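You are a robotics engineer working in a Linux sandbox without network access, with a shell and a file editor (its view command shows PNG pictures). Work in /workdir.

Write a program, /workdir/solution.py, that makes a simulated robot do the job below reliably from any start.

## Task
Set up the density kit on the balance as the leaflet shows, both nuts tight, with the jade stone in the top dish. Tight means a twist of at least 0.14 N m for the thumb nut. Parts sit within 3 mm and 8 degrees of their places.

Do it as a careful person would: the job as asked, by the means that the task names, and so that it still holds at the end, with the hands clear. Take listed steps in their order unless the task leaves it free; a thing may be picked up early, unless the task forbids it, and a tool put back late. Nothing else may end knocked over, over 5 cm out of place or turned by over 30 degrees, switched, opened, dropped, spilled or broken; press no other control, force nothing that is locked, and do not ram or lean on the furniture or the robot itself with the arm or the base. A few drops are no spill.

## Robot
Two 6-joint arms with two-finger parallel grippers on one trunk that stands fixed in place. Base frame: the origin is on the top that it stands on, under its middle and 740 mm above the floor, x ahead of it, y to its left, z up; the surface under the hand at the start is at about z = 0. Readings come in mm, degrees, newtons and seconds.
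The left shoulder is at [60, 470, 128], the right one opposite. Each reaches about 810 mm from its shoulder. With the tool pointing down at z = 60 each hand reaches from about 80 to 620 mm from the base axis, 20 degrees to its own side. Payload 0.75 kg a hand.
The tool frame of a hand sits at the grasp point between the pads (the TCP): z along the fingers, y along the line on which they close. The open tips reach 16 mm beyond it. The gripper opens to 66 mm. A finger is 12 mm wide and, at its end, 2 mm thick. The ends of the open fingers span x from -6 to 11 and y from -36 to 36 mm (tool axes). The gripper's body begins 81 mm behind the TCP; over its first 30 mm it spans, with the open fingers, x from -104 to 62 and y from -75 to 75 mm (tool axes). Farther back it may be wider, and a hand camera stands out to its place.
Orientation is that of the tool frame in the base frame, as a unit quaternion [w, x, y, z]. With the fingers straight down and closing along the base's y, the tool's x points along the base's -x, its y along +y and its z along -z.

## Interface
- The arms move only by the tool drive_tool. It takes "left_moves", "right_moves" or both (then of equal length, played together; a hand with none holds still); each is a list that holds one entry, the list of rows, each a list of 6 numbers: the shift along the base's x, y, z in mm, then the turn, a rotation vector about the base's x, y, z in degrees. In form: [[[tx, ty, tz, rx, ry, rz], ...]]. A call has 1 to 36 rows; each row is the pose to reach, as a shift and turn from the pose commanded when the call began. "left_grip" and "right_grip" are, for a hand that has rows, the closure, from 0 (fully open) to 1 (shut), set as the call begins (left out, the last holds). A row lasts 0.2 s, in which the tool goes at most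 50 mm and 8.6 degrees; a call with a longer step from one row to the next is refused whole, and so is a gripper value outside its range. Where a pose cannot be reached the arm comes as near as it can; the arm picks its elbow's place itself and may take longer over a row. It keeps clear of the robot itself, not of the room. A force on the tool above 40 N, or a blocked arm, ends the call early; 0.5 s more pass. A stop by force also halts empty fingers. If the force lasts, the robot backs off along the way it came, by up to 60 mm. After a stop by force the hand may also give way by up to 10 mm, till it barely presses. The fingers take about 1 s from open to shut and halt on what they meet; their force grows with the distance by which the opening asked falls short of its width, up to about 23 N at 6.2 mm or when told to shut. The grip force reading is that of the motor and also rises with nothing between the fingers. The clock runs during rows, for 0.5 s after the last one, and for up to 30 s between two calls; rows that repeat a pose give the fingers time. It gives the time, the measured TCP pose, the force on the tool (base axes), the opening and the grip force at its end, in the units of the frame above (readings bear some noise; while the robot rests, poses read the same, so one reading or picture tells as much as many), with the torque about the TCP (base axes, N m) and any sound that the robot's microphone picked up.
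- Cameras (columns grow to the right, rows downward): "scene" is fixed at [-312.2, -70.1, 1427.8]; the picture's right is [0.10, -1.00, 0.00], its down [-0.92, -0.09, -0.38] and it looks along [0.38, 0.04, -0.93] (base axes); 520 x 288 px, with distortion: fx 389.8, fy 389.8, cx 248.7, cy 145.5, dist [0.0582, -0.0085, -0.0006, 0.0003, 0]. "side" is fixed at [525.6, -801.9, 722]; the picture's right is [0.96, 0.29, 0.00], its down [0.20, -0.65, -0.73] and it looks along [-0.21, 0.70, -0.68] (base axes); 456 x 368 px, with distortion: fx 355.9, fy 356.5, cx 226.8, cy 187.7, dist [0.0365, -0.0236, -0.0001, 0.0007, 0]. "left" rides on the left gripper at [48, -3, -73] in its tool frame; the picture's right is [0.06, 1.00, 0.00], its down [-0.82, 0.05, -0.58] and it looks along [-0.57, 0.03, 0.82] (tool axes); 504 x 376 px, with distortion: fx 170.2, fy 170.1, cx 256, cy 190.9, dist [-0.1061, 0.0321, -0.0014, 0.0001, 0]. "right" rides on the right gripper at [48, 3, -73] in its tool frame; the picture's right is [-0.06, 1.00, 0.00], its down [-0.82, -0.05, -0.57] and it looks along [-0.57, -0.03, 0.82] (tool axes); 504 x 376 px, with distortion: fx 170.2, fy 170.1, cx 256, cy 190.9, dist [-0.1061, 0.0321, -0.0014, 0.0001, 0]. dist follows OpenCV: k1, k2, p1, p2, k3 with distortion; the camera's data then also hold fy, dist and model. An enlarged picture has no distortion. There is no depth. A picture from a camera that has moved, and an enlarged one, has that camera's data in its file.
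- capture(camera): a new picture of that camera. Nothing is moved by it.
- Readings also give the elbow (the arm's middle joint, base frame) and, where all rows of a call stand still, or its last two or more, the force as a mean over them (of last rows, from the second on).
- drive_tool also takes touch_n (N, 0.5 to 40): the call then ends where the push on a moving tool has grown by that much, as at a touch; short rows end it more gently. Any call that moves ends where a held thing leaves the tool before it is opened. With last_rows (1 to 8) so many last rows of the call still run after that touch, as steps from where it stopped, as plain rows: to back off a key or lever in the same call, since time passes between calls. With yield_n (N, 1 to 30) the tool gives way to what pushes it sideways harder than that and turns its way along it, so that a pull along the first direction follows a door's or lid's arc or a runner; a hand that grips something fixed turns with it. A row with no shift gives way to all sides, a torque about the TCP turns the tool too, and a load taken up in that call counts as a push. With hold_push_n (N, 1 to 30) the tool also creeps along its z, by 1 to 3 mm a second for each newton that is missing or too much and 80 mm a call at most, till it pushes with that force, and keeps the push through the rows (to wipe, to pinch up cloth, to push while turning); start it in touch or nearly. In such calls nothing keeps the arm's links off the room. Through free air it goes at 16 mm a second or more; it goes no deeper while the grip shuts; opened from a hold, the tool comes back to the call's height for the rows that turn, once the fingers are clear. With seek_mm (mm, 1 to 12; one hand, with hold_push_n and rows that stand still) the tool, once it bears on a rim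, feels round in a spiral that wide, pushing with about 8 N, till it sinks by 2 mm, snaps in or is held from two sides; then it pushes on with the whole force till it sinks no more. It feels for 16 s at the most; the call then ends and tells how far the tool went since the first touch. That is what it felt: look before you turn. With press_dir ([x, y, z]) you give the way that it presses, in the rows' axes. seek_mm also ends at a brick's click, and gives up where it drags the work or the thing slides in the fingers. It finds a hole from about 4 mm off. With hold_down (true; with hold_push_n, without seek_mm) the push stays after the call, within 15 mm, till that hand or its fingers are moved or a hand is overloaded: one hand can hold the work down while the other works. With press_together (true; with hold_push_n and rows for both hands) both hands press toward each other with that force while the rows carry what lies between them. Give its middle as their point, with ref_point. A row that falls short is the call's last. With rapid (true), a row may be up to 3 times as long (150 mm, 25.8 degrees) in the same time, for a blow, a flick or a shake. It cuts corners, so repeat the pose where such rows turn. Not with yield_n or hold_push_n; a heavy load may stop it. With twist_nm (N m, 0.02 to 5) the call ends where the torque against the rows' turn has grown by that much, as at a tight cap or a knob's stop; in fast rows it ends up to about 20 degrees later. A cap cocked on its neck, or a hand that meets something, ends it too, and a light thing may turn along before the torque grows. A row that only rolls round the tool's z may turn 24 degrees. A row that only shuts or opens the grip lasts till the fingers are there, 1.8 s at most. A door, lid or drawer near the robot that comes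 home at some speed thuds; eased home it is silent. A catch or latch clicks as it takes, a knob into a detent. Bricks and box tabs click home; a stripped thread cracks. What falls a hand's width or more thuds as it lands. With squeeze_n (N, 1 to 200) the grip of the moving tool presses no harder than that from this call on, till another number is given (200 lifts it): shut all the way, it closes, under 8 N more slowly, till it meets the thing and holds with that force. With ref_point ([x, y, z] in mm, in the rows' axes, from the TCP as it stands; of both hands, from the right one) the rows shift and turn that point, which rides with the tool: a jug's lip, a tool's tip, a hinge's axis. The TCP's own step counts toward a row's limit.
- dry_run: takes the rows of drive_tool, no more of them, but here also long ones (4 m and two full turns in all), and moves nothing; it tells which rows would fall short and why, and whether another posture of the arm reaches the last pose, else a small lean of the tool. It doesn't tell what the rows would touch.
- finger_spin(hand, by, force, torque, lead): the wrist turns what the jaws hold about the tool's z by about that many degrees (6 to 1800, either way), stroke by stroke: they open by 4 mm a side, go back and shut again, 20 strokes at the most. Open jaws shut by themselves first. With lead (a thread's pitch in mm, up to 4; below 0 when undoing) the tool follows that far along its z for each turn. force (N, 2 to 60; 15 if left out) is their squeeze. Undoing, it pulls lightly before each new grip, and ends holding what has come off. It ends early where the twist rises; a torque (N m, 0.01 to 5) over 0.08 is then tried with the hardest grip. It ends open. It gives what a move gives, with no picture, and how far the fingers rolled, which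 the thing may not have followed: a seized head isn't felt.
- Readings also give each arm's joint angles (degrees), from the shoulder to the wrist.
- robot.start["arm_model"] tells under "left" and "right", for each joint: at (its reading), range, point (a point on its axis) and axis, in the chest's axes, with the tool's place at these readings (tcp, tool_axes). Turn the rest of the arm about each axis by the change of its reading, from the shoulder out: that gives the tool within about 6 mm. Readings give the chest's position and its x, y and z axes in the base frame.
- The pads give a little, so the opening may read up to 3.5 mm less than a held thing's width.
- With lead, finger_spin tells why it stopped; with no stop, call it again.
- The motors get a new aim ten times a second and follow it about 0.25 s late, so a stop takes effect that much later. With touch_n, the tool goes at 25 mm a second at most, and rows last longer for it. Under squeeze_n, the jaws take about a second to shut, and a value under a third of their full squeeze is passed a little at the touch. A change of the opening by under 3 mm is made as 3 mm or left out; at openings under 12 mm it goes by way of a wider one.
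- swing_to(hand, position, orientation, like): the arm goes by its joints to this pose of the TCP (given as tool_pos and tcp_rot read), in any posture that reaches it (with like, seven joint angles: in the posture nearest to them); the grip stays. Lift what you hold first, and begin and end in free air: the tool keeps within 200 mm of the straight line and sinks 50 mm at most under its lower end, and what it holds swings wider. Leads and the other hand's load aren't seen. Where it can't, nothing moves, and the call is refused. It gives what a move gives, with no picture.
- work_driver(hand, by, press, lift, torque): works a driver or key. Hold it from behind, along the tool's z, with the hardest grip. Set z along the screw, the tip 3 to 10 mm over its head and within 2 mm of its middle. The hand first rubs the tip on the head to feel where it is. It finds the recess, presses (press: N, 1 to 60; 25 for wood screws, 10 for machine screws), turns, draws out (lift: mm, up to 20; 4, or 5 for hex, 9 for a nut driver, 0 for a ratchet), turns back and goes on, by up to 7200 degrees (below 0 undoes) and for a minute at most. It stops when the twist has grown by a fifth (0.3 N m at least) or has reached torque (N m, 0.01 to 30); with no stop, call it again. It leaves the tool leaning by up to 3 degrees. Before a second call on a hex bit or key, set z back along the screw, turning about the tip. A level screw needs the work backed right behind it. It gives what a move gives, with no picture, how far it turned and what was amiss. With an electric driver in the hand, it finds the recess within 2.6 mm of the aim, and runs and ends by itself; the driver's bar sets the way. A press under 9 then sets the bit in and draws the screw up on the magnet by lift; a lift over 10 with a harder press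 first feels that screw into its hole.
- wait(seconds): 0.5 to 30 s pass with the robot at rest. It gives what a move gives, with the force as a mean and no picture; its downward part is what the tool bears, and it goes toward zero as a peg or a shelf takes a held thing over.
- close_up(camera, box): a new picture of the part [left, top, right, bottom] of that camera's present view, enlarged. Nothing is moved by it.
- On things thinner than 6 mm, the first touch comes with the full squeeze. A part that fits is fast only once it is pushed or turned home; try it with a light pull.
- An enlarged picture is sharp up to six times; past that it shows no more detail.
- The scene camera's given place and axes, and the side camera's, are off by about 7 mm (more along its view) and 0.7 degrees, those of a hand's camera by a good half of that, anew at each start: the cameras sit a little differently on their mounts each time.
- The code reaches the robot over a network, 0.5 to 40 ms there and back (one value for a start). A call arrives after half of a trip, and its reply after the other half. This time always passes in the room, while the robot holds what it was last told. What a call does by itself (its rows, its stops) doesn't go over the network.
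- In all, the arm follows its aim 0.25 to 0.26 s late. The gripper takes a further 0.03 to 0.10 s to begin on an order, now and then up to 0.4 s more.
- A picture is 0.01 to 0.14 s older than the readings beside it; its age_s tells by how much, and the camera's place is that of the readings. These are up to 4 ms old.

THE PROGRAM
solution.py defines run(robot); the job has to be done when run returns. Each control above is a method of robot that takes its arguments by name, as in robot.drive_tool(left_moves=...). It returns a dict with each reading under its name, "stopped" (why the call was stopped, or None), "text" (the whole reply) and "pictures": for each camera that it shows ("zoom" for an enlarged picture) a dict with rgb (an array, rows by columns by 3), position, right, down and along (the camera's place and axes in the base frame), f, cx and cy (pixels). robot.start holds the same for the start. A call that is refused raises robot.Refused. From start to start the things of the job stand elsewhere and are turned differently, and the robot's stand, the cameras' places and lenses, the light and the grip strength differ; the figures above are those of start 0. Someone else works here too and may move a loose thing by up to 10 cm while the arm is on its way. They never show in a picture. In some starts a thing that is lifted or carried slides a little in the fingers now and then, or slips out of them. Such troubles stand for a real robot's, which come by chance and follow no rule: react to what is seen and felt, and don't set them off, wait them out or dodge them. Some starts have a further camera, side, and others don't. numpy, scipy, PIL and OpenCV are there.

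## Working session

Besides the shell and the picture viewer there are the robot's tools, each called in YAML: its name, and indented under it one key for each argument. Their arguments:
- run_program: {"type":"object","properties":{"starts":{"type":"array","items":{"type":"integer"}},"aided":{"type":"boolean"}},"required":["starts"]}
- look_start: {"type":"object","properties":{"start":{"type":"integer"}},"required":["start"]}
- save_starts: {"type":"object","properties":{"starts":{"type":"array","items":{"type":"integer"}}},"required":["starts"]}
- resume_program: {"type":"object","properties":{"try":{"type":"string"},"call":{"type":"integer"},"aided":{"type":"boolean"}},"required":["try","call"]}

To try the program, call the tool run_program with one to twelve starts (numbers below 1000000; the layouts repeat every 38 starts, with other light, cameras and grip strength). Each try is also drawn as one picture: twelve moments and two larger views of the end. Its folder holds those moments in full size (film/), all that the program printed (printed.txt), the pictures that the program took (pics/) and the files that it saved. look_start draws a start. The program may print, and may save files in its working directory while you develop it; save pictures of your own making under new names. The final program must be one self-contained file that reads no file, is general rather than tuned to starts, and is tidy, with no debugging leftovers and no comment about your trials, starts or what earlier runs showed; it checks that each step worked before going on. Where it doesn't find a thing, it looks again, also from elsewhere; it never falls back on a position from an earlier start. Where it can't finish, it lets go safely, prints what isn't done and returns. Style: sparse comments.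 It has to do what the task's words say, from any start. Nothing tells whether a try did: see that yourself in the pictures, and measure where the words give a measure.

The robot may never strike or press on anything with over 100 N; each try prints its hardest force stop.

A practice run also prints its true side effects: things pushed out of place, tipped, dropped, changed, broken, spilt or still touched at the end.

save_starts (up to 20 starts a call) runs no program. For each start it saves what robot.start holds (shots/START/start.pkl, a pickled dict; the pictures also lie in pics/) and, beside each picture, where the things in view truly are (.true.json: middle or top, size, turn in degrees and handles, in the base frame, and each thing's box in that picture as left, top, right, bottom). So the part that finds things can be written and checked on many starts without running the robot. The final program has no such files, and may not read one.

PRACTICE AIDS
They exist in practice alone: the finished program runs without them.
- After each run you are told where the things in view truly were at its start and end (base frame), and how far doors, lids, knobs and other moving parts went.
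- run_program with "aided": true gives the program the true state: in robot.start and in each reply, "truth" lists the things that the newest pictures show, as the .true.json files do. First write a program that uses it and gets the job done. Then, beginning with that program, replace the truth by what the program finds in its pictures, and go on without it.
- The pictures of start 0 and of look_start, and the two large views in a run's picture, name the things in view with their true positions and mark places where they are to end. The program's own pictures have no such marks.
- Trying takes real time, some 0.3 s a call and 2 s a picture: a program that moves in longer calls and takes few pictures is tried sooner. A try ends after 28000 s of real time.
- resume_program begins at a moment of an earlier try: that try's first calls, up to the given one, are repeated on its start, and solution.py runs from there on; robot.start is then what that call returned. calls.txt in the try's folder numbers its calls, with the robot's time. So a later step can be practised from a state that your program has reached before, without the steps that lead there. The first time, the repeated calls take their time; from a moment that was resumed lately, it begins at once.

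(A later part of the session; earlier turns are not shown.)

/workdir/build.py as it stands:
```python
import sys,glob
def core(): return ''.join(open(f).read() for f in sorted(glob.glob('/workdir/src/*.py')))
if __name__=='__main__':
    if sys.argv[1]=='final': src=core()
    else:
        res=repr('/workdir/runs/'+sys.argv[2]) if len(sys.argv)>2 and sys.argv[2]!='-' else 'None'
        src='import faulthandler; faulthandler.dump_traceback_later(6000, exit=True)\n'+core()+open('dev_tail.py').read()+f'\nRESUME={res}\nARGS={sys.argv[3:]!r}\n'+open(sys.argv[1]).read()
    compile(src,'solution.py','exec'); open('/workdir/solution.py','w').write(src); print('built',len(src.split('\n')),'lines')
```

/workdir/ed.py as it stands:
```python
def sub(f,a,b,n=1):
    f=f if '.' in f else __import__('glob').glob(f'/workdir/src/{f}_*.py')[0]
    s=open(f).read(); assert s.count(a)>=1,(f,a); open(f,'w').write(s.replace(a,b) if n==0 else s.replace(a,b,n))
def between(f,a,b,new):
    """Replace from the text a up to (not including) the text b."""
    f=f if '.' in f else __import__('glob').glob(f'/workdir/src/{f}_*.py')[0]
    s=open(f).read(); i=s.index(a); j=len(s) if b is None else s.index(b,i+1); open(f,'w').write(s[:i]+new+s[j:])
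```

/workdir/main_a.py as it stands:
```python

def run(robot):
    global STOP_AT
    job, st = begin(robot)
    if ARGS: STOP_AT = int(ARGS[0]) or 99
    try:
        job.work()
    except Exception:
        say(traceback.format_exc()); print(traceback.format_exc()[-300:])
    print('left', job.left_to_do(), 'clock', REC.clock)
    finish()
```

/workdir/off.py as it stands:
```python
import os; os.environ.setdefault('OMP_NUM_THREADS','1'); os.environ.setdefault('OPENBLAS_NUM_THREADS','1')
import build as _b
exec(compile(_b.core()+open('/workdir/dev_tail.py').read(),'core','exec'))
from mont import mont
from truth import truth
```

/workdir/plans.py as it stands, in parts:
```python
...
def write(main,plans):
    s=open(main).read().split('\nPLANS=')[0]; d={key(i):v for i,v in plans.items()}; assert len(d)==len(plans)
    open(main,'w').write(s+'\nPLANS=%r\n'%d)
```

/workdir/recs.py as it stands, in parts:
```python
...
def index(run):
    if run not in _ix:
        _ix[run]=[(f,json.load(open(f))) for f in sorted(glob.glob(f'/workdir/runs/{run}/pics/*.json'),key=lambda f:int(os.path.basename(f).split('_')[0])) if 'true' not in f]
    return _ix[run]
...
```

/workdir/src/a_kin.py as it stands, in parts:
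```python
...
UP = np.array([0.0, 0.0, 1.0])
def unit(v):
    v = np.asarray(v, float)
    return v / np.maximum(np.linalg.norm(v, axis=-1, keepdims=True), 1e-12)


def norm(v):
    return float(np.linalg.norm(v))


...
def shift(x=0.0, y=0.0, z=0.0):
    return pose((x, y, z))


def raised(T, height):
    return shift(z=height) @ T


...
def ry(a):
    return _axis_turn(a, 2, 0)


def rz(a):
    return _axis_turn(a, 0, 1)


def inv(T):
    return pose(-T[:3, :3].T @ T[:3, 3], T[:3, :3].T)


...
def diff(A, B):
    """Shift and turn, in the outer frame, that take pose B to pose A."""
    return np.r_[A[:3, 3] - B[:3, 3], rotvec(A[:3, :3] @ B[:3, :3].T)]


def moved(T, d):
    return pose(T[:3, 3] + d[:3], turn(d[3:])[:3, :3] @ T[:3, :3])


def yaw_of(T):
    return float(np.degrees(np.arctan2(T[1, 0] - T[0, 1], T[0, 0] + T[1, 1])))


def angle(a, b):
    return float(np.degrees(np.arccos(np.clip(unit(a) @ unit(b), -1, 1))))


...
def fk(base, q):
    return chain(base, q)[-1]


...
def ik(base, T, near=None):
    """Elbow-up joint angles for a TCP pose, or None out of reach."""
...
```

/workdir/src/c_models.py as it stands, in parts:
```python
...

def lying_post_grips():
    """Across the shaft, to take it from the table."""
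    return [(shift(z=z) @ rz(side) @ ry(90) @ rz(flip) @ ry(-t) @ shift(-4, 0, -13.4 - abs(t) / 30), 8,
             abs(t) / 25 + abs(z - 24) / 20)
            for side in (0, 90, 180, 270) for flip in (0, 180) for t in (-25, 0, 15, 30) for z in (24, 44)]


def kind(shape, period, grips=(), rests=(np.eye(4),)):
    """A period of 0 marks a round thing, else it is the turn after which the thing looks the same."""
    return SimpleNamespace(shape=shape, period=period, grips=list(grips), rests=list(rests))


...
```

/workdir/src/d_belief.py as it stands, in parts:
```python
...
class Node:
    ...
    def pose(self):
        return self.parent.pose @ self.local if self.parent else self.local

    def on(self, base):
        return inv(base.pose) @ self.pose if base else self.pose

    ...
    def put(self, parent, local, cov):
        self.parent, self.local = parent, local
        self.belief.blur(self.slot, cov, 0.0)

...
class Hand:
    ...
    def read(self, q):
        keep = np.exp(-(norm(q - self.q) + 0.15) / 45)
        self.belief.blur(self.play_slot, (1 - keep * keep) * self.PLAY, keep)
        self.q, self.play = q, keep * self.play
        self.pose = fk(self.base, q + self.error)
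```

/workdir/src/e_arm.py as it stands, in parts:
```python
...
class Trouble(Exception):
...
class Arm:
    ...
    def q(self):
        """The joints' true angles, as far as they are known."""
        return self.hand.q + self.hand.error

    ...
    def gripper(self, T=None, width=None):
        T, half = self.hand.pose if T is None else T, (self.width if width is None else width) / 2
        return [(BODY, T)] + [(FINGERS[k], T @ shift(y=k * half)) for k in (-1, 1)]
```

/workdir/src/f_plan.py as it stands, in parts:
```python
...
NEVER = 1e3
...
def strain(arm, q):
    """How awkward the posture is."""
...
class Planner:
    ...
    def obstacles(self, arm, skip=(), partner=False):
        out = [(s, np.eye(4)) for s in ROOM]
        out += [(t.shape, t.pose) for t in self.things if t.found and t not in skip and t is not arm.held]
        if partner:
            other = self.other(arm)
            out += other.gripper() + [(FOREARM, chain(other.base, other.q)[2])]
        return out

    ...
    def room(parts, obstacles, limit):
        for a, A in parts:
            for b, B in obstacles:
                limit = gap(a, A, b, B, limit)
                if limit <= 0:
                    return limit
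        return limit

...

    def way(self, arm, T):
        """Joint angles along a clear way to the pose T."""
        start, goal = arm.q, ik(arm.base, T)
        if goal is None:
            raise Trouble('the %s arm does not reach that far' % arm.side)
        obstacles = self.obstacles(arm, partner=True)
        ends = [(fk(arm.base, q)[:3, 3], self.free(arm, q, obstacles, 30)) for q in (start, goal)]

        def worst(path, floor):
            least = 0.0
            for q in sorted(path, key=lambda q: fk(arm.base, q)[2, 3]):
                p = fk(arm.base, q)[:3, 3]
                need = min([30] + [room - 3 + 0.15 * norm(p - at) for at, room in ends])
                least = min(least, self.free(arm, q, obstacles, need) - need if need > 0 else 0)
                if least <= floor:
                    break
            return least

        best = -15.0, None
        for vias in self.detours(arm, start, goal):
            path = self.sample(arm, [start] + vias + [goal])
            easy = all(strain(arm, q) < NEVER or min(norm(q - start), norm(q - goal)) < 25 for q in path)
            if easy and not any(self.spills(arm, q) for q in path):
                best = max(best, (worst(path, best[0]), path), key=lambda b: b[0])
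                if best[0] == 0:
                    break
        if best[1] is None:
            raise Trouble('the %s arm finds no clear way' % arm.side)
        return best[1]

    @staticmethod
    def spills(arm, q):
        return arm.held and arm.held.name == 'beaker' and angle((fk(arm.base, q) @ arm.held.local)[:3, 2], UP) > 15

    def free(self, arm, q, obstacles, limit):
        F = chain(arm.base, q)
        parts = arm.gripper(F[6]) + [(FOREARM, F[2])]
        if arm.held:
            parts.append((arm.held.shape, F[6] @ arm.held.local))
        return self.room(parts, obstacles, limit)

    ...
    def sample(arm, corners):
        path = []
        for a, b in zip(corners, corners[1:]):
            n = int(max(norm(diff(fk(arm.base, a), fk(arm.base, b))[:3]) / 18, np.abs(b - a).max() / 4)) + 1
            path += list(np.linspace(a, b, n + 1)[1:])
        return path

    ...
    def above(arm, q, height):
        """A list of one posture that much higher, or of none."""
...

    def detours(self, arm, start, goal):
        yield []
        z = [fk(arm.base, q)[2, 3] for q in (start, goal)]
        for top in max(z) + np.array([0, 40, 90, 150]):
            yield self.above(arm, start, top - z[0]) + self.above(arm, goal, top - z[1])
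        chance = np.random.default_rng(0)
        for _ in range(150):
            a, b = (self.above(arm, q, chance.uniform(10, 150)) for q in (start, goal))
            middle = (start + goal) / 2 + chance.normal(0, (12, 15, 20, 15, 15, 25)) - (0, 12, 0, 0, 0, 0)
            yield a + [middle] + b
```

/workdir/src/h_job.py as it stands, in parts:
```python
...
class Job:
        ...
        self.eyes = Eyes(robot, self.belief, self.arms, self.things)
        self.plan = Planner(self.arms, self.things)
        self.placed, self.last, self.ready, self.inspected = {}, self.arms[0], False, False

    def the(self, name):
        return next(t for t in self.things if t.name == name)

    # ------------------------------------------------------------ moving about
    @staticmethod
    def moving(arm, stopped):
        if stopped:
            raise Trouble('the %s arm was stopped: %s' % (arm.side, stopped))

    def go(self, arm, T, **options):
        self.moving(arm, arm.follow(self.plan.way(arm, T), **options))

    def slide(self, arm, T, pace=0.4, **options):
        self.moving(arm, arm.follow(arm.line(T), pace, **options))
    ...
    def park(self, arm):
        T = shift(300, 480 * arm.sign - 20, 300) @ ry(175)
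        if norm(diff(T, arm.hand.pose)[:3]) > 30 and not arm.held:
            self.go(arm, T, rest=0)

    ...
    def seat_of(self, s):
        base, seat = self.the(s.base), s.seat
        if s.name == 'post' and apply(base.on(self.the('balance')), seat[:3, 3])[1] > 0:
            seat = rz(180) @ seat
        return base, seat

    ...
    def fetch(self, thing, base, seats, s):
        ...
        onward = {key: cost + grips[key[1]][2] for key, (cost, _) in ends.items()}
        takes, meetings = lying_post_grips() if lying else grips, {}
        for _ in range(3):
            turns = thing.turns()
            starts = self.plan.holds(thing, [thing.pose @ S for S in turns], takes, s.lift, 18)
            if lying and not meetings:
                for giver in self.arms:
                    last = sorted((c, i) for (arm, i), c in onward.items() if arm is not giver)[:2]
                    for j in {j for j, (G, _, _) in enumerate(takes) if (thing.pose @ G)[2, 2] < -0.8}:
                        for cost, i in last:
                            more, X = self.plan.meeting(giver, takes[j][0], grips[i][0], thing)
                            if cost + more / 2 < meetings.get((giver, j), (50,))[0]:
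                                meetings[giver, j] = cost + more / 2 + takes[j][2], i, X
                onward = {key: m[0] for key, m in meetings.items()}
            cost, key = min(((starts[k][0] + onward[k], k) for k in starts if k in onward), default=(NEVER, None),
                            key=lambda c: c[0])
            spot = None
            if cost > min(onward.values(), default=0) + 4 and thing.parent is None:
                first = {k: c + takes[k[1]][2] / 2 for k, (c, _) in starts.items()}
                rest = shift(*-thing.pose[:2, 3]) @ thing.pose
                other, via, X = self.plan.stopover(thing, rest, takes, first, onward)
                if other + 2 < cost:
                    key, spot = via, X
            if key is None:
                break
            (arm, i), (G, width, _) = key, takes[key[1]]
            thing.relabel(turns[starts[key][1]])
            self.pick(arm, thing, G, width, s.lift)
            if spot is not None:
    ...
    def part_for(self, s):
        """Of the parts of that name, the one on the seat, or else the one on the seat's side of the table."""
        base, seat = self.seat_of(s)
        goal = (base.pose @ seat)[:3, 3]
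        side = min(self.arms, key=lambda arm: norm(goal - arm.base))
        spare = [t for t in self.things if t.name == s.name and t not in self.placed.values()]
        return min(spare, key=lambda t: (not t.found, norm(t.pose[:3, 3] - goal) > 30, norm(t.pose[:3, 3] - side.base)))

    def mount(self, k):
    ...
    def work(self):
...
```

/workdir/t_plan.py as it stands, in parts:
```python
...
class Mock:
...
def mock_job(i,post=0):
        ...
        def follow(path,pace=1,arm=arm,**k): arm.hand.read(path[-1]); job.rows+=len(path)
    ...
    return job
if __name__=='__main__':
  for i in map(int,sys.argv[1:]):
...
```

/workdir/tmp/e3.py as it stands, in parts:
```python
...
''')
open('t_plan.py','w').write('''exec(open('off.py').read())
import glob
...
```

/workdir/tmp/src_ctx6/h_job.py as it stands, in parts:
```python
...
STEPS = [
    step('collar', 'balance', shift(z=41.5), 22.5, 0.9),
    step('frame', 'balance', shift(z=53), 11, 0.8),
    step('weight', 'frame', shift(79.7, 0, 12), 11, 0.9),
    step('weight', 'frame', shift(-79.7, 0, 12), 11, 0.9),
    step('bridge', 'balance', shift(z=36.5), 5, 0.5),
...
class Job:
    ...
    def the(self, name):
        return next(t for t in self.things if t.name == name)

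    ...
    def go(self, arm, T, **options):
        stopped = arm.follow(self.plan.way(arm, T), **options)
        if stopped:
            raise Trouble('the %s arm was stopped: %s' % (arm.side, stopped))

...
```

```bash
cd /workdir && cat > tmp/e4.py <<'E'
from ed import *
sub('f',"""            easy = all(strain(arm, q) < NEVER or min(norm(q - start), norm(q - goal)) < 25 for q in path)
            if easy and not any(self.spills(arm, q) for q in path):
""","""            if arm.held and arm.held.name == 'beaker':
                path = [self.levelled(arm, q) for q in path[:-1]] + [goal]
            if all(q is not None and (strain(arm, q) < NEVER or min(norm(q - start), norm(q - goal)) < 25) for q in path):
""")
between('f',"    def spills(arm, q):","\n    def free(self",'''    def levelled(arm, q):
        """The posture near q in which the held thing leans by 6 degrees at most."""
        X = fk(arm.base, q) @ arm.held.local
        righting = unit(np.cross(X[:3, 2], UP)) * max(angle(X[:3, 2], UP) - 6, 0)
        level = ik(arm.base, moved(X, np.r_[0, 0, 0, righting]) @ inv(arm.held.local), q)
        return level if level is not None and norm(level - q) < 70 else None
''')
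E
PYTHONPATH=. python3 tmp/e4.py; cat > t_why.py <<'E'
exec(open('t_plan.py').read().split("if __name__")[0])
i,k0=int(sys.argv[1]),int(sys.argv[2]); job=mock_job(i)
for arm in job.arms: job.park(arm)
for k,s in enumerate(STEPS[:k0]):
    th=job.part_for(s); th.put(*job.seat_of(s),np.eye(6)); th.located=True; job.placed[k]=th
print([(t.name,t.pose[:2,3].round(0).tolist(),round(yaw_of(t.pose))) for t in job.things if t.parent is None])
way=job.plan.way
def way_(arm,T):
    try: return way(arm,T)
    except Trouble:
        g=ik(arm.base,T); print('start',arm.q,fk(arm.base,arm.q)[:3,3],'goal',g,T[:3,3],strain(arm,g),'held',arm.held and arm.held.name)
        for n,v in zip(range(5),job.plan.detours(arm,arm.q,g)):
            P=job.plan.sample(arm,[arm.q]+v+[g]); ob=job.plan.obstacles(arm,partner=True)
            print(n,len(v),'never',[q.round(0) for q in P if strain(arm,q)==NEVER][:2],'room',min(job.plan.free(arm,q,ob,30) for q in P))
        raise
job.plan.way=way_
for name in('holds','stopover','meeting'):
    def w(*a,f=getattr(job.plan,name),name=name):
        r=f(*a)
        if name=='holds': print(name,sorted((round(c,1),k[0].side[0],k[1]) for k,(c,_) in r.items())[:8].__repr__().replace('np.float64',''))
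        if name=='stopover': print(name,r[0])
        return r
    setattr(job.plan,name,w)
try: job.mount(k0)
except Trouble as e: print(e)
print(job.txt)
E
python3 t_why.py 18 4 | cut -c1-420; python3 t_why.py 6 6 | cut -c1-420;  python3 t_why.py 1 5 | tail -3| cut -c1-420;  python3 t_why.py 14 5 | tail -3 | cut -c1-420
```

```text
[('balance', [275.0, -100.0], -90), ('holder', [402.0, -300.0], -85), ('leaflet', [464.0, -95.0], -89), ('bridge', [266.0, 361.0], -39), ('beaker', [121.0, 183.0], -137), ('post', [404.0, 2.0], -91), ('bar', [288.0, 120.0], -91), ('nut', [195.0, -409.0], -140), ('nut', [124.0, -289.0], 119), ('dish', [100.0, -343.0], -5), ('jade', [218.0, 182.0], -129)]
holds [((0.0), 'r', 10), ((0.0), 'r', 11), ((0.1), 'r', 4), ((0.1), 'r', 5), ((0.1), 'r', 9), ((0.3), 'r', 6), ((0.5), 'r', 7), ((0.5), 'r', 12)]
holds [((0.0), 'l', 11), ((0.0), 'l', 12), ((0.1), 'l', 1), ((0.1), 'l', 2), ((0.1), 'l', 3), ((0.1), 'l', 9), ((0.1), 'l', 10), ((0.1), 'l', 13)]
start [ -62.13  -10.78  135.6    29.19   70.54 -126.8 ] [239.08 327.76  89.61] goal [-82.76  52.91  33.34  29.74  89.65 -81.86] [ 232.23 -100.    108.11] 1.8893678605665305 held bridge
0 0 never [] room -12.199973129652413
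1 2 never [] room -11.631560219177686
2 2 never [] room -4.473459376039761
3 2 never [] room -4.572651813944558
4 2 never [] room -4.5231999571982415
the left arm finds no clear way

[('balance', [295.0, -10.0], 98), ('holder', [423.0, -243.0], -88), ('leaflet', [455.0, 97.0], -87), ('post', [325.0, -284.0], -63), ('bar', [128.0, 225.0], -111), ('nut', [528.0, -218.0], -1), ('nut', [172.0, -368.0], 12), ('dish', [208.0, -196.0], -13), ('jade', [272.0, 304.0], 15)]
holds [((0.5), 'r', 13), ((0.9), 'r', 2), ((1.2), 'l', 13), ((1.4), 'l', 2), ((1.7), 'r', 3)]
holds []
stopover 1000.0
no grip brings the post to its place

holds [((1.1), 'r', 3), ((1.4), 'l', 3), ((1.6), 'r', 10), ((1.7), 'l', 10), ((2.6), 'l', 4), ((2.6), 'r', 4), ((2.6), 'r', 9), ((2.9), 'l', 9)]
holds [((0.0), 'l', 0), ((0.0), 'l', 1), ((0.0), 'l', 2), ((0.0), 'l', 9), ((0.2), 'l', 5), ((0.2), 'l', 11), ((0.3), 'l', 4), ((0.4), 'l', 6)]
>l5(0.0)
holds [((1.1), 'r', 3), ((1.6), 'r', 10), ((2.5), 'r', 9), ((2.6), 'r', 4), ((3.7), 'l', 4)]
holds [((0.0), 'l', 0), ((0.0), 'l', 1), ((0.0), 'l', 2), ((0.0), 'l', 3), ((0.0), 'l', 9), ((0.0), 'l', 10), ((0.1), 'l', 4), ((0.1), 'l', 11)]
>l10(0.8)
```

```bash
cd /workdir && cat > tmp/e5.py <<'E'
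from ed import *
between('f','    def way(self, arm, T):','    @staticmethod\n    def levelled','''    def way(self, arm, T):
        """Joint angles along a clear way to the pose T, and the pace at which to go."""
        start, goal = arm.q, ik(arm.base, T)
        if goal is None:
            raise Trouble('the %s arm does not reach that far' % arm.side)
        obstacles = self.obstacles(arm, partner=True)
        ends = [(fk(arm.base, q)[:3, 3], self.free(arm, q, obstacles, 30)) for q in (start, goal)]

        def clear(q):
            if q is None or strain(arm, q) == NEVER and min(norm(q - start), norm(q - goal)) > 25:
                return False
            p = fk(arm.base, q)[:3, 3]
            need = min([30 - slack] + [room - 3 + (0.15 - slack / 140) * norm(p - at) for at, room in ends])
            return self.free(arm, q, obstacles, max(need, 0.1)) >= need

        def passable(*corners):
            path = self.sample(arm, corners)
            return all(clear(q) for q in path[1::3] + path[2::3] + path[::3])

        z = [p[2] for p, _ in ends]
        overs = [self.above(arm, start, top - z[0]) + self.above(arm, goal, top - z[1])
                 for top in max(z) + np.array([0, 40, 90, 150])]
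        for slack in (0, 7, 13):
            for vias in [[]] + overs:
                if passable(start, *vias, goal):
                    return self.sample(arm, [start, *vias, goal]), 1 - slack / 25
            corners = self.explore(start, goal, passable, 150 + 60 * slack)
            if corners:
                return self.sample(arm, corners), 0.7 - slack / 50
        raise Trouble('the %s arm finds no clear way' % arm.side)

    @staticmethod
    def explore(start, goal, passable, rounds):
        """Grow trees of postures from both ends until they meet, then cut the corners that can be cut."""
        chance, trees = np.random.default_rng(rounds), ([[start]], [[goal]])
        low, high = np.minimum(start, goal) - (25, 35, 20, 40, 30, 40), np.maximum(start, goal) + (25, 15, 30, 40, 30, 40)
        for k in range(rounds):
            target = chance.uniform(low, high) if k % 4 < 2 else trees[k % 2][-1][-1] + chance.normal(0, 10, 6)
            for tree, steps in ((trees[k % 2], 1), (trees[1 - k % 2], 20)):
                branch = min(tree, key=lambda b: norm(b[-1] - target))
                for _ in range(steps):
                    q = branch[-1] + (target - branch[-1]) * min(1, 14 / max(norm(target - branch[-1]), 1e-6))
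                    if norm(target - branch[-1]) < 1e-3 or not passable(branch[-1], q):
                        break
                    branch = branch + [q]
                    tree.append(branch)
                if steps == 1:
                    first, target = branch, branch[-1]
            if norm(branch[-1] - target) < 1e-3:
                corners = (first + branch[-2::-1])[::1 - 2 * (k % 2)]
                for _ in range(40):
                    i, j = sorted(chance.integers(0, len(corners), 2))
                    if j > i + 1 and passable(corners[i], corners[j]):
                        del corners[i + 1:j]
                return corners
        return None

''')
between('f','    @staticmethod\n    def sample','    @staticmethod\n    def above','''    def sample(self, arm, corners):
        path = []
        for a, b in zip(corners, corners[1:]):
            n = int(max(norm(diff(fk(arm.base, a), fk(arm.base, b))[:3]) / 18, np.abs(b - a).max() / 4)) + 1
            path += list(np.linspace(a, b, n + 1)[1:])
        return [self.levelled(arm, q) for q in path] if arm.held and arm.held.name == 'beaker' else path

''')
between('f','\n    def detours',None,'')
sub('h',"self.moving(arm, arm.follow(self.plan.way(arm, T), **options))","self.moving(arm, arm.follow(*self.plan.way(arm, T), **options))")
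E
PYTHONPATH=. python3 tmp/e5.py; sed -i 's/^            for n,v in zip.*$//' t_why.py; python3 - <<'E'
s=open('/workdir/t_why.py').read()
i=s.index("        for n,v in zip(range(5)"); j=s.index("        raise\n")
open('/workdir/t_why.py','w').write(s[:i]+s[j:])
E
time python3 t_why.py 18 4 | tail -1; python3 - <<'E'
exec(open('t_plan.py').read().split("if __name__")[0])
job=mock_job(6); p=job.the('post'); h=job.the('holder'); print(p.on(h).round(2))
arm=job.arms[1]; ob=job.plan.obstacles(arm,[p]); out=[]
for i,(G,w,c) in enumerate(lying_post_grips()):
    T=p.pose@G
    if T[2,2]<-.8: out.append((round(min(job.plan.room(arm.gripper(raised(T,z),26)[:1],ob,30) for z in (0,22,45))),round(strain(arm,ik(arm.base,T)),1),i))
print(sorted(out)[::-1].__repr__().replace('np.float64',''))
E
```

```text
>l30(1.3)
[[  0.02  -0.42   0.91  37.41]
 [  0.01   0.91   0.42 -99.06]
 [ -1.    -0.     0.02   3.83]
 [  0.     0.     0.     1.  ]]
[(4, (0.5), 6), (3, (0.1), 8), (-3, (0.1), 9), (-4, (0.5), 7), (-4, (0.3), 4), (-8, (0.3), 5), (-10, (0.1), 10), (-11, (0.5), 15), (-12, (0.2), 12), (-12, (0.1), 2), (-12, (0.1), 1), (-13, (0.2), 13), (-13, (0.1), 11), (-13, (0.1), 3), (-16, (0.5), 14), (-16, (0.2), 0)]
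real	0m21.699s
user	0m21.627s
sys	0m0.036s
```

```bash
cd /workdir && cat > tmp/e6.py <<'E'
from ed import *
between('c','def lying_post_grips():','\n\ndef kind','''def lying_post_grips():
    """Across the shaft, to take it from the table. Those that cost 3 or more only serve to get it out of a corner."""
    places = [(shift(z=z) @ rz(side) @ ry(90), cost) for side in (0, 90, 180, 270)
              for z, cost in ((24, 0), (44, 1), (11, 3), (61, 3))]
    places += [(shift(0, 17, 74) @ rz(side) @ ry(90) @ rz(90), 3) for side in (0, 180)]
    return [(T @ rz(flip) @ ry(-t) @ shift(-4, 0, -13.4 - abs(t) / 30), 8, cost + abs(t) / 25)
            for T, cost in places for flip in (0, 180) for t in (-25, 0, 15, 30)]
''')
sub('h',"for j in {j for j, (G, _, _) in enumerate(takes) if (thing.pose @ G)[2, 2] < -0.8}:","for j in [j for j, (G, _, c) in enumerate(takes) if (thing.pose @ G)[2, 2] < -0.8 and c < 3]:")
E
PYTHONPATH=. python3 tmp/e6.py; (python3 t_plan.py 0 1 2 3 4 5 6 7 8 9 > tmp/o1.txt 2>&1 &) ; timeout 570 python3 t_plan.py 10 11 12 13 14 15 16 17 18 19 > tmp/o2.txt 2>&1; sleep 5; cat tmp/o1.txt tmp/o2.txt | sed 's/(0\.[0-9])//g' | awk '{o=$1" "$2; for(i=3;i<=NF;i++) if($i~/pos|!!!|\[|bea/) o=o" "$i; print o}' | cut -c1-200
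```

```text
0 27s bea>r0 pos>HOr>l40
1 46s bri!!!the [324. 266.][22s] bea>l5 pos>HOr>l0
2 39s bea>r5 pos>PUT>HOr>l40
3 32s bea>PUT>r0 pos>HOl>r20
4 35s bea>PUT>r0 pos>PUT>HOl>r20
5 34s bea>l5 pos>PUT>HOl>r20
6 27s bea>l5 pos>PUT>HOr>l-10
7 26s bea>PUT>r-0 pos>HOr>l30
8 32s bea>PUT>r0 pos>PUT>HOr>l30
9 28s bea>l0 pos>HOr>l10
10 39s bea>PUT>r0 pos>PUT>HOr>l20
11 25s bea>l0 pos>HOr>l20
12 22s bea>l10 pos>HOr>l30
13 42s bea>PUT>r0 pos>HOr>l40
14 37s bea>l10 pos>HOr>l30
15 26s bea>PUT>r5 pos>HOr>l40
16 37s bea>r5 pos>HOr>l30
17 29s bea>PUT>l0 pos>HOl>r20
18 48s bri>l30(1.3)[24s] bea>PUT>r0 pos>HOl>r10
19 33s bea>PUT>r-0 pos>HOl>r20
```

```bash
cd /workdir && python3 - <<'E' 2>&1 | cut -c1-300
exec(open('t_plan.py').read().split("if __name__")[0])
job=mock_job(1)
for arm in job.arms: job.park(arm)
way=job.plan.way
def way_(arm,T):
    try: return way(arm,T)
    except Trouble:
        g=ik(arm.base,T); ob=job.plan.obstacles(arm,partner=True)
        print('start',arm.q,fk(arm.base,arm.q)[:3,3],'goal',g,T[:3,3],strain(arm,g),'held',arm.held and arm.held.name,[job.plan.free(arm,q,ob,30) for q in(arm.q,g)])
        print([(t.name,t.pose[:2,3].round(0).tolist(),round(yaw_of(t.pose))) for t in job.things if t.name in('balance','frame','leaflet','bridge')])
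        for h in (20,40,60,80,100,120): print(h,[(q.round(0),job.plan.free(arm,q,ob,30)) for q in job.plan.above(arm,g,h)])
        raise
job.plan.way=way_
for k in range(5):
    try: job.mount(k)
    except Trouble as e: print(e)
E
```

```text
start [-29.09  -8.68 128.35  -8.33  53.15  46.5 ] [310.96 303.88  88.41] goal [-80.61  31.64  67.68  10.02  79.02 -81.38] [176.94 -27.95 106.91] 0.06819471233187378 held bridge [30.0, 13.999999999999986]
[('balance', [217.0, -29.0], 89), ('leaflet', [526.0, -47.0], -90), ('frame', [217.0, -29.0], 89), ('bridge', [324.0, 266.0], -161)]
20 [(array([-81.,  31.,  65.,  10.,  82., -81.]), 13.999999999999751)]
40 [(array([-81.,  31.,  62.,  10.,  86., -80.]), 13.999999999999758)]
60 [(array([-81.,  31.,  58.,  10.,  90., -80.]), 13.99999999999985)]
80 [(array([-81.,  31.,  53.,  10.,  94., -79.]), 13.999999999999954)]
100 [(array([-81.,  32.,  48.,  10.,  98., -78.]), 16.599999999999902)]
120 [(array([-81.,  33.,  42.,  10., 103., -77.]), 21.97544083744389)]
the left arm finds no clear way
```

```bash
cd /workdir && cat > tmp/e7.py <<'E'
from ed import *
sub('f',"room - 3 + (0.15 - slack / 140) * norm(p - at) for at, room in ends","room - 3 + 0.15 * max(norm(p - at) - 9 * slack, 0) for at, room in ends")
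sub('f',"""            corners = self.explore(start, goal, passable, 150 + 60 * slack)
""","""        for slack in (7, 13):
            corners = self.explore(start, goal, passable, 70 * slack)
""")
E
PYTHONPATH=. python3 tmp/e7.py; (python3 t_plan.py 1 2 4 > tmp/o1.txt 2>&1 &) ; timeout 570 python3 t_plan.py 18 14 16 > tmp/o2.txt 2>&1; sleep 15; cat tmp/o1.txt tmp/o2.txt | sed 's/(0\.[0-9])//g' | awk '{o=$1" "$2; for(i=3;i<=NF;i++) if($i~/pos|!!!|\[|bri/) o=o" "$i; print o}' | cut -c1-200; python3 build.py main_a.py - 0
```

```text
1 25s bri>l10 pos>HOr>l0
2 22s bri>l20 pos>PUT>HOr>l40
4 25s bri>l10 pos>PUT>HOl>r20
18 24s bri>l30(1.3) pos>HOl>r10
14 25s bri>l20 pos>HOr>l30
16 25s bri>r10 pos>HOr>l30
built 2445 lines
```

```bash
cd /workdir && sed -i 's/dump_traceback_later(6000/dump_traceback_later(9000/' build.py && python3 build.py main_a.py - 0
```

```text
built 2445 lines
```

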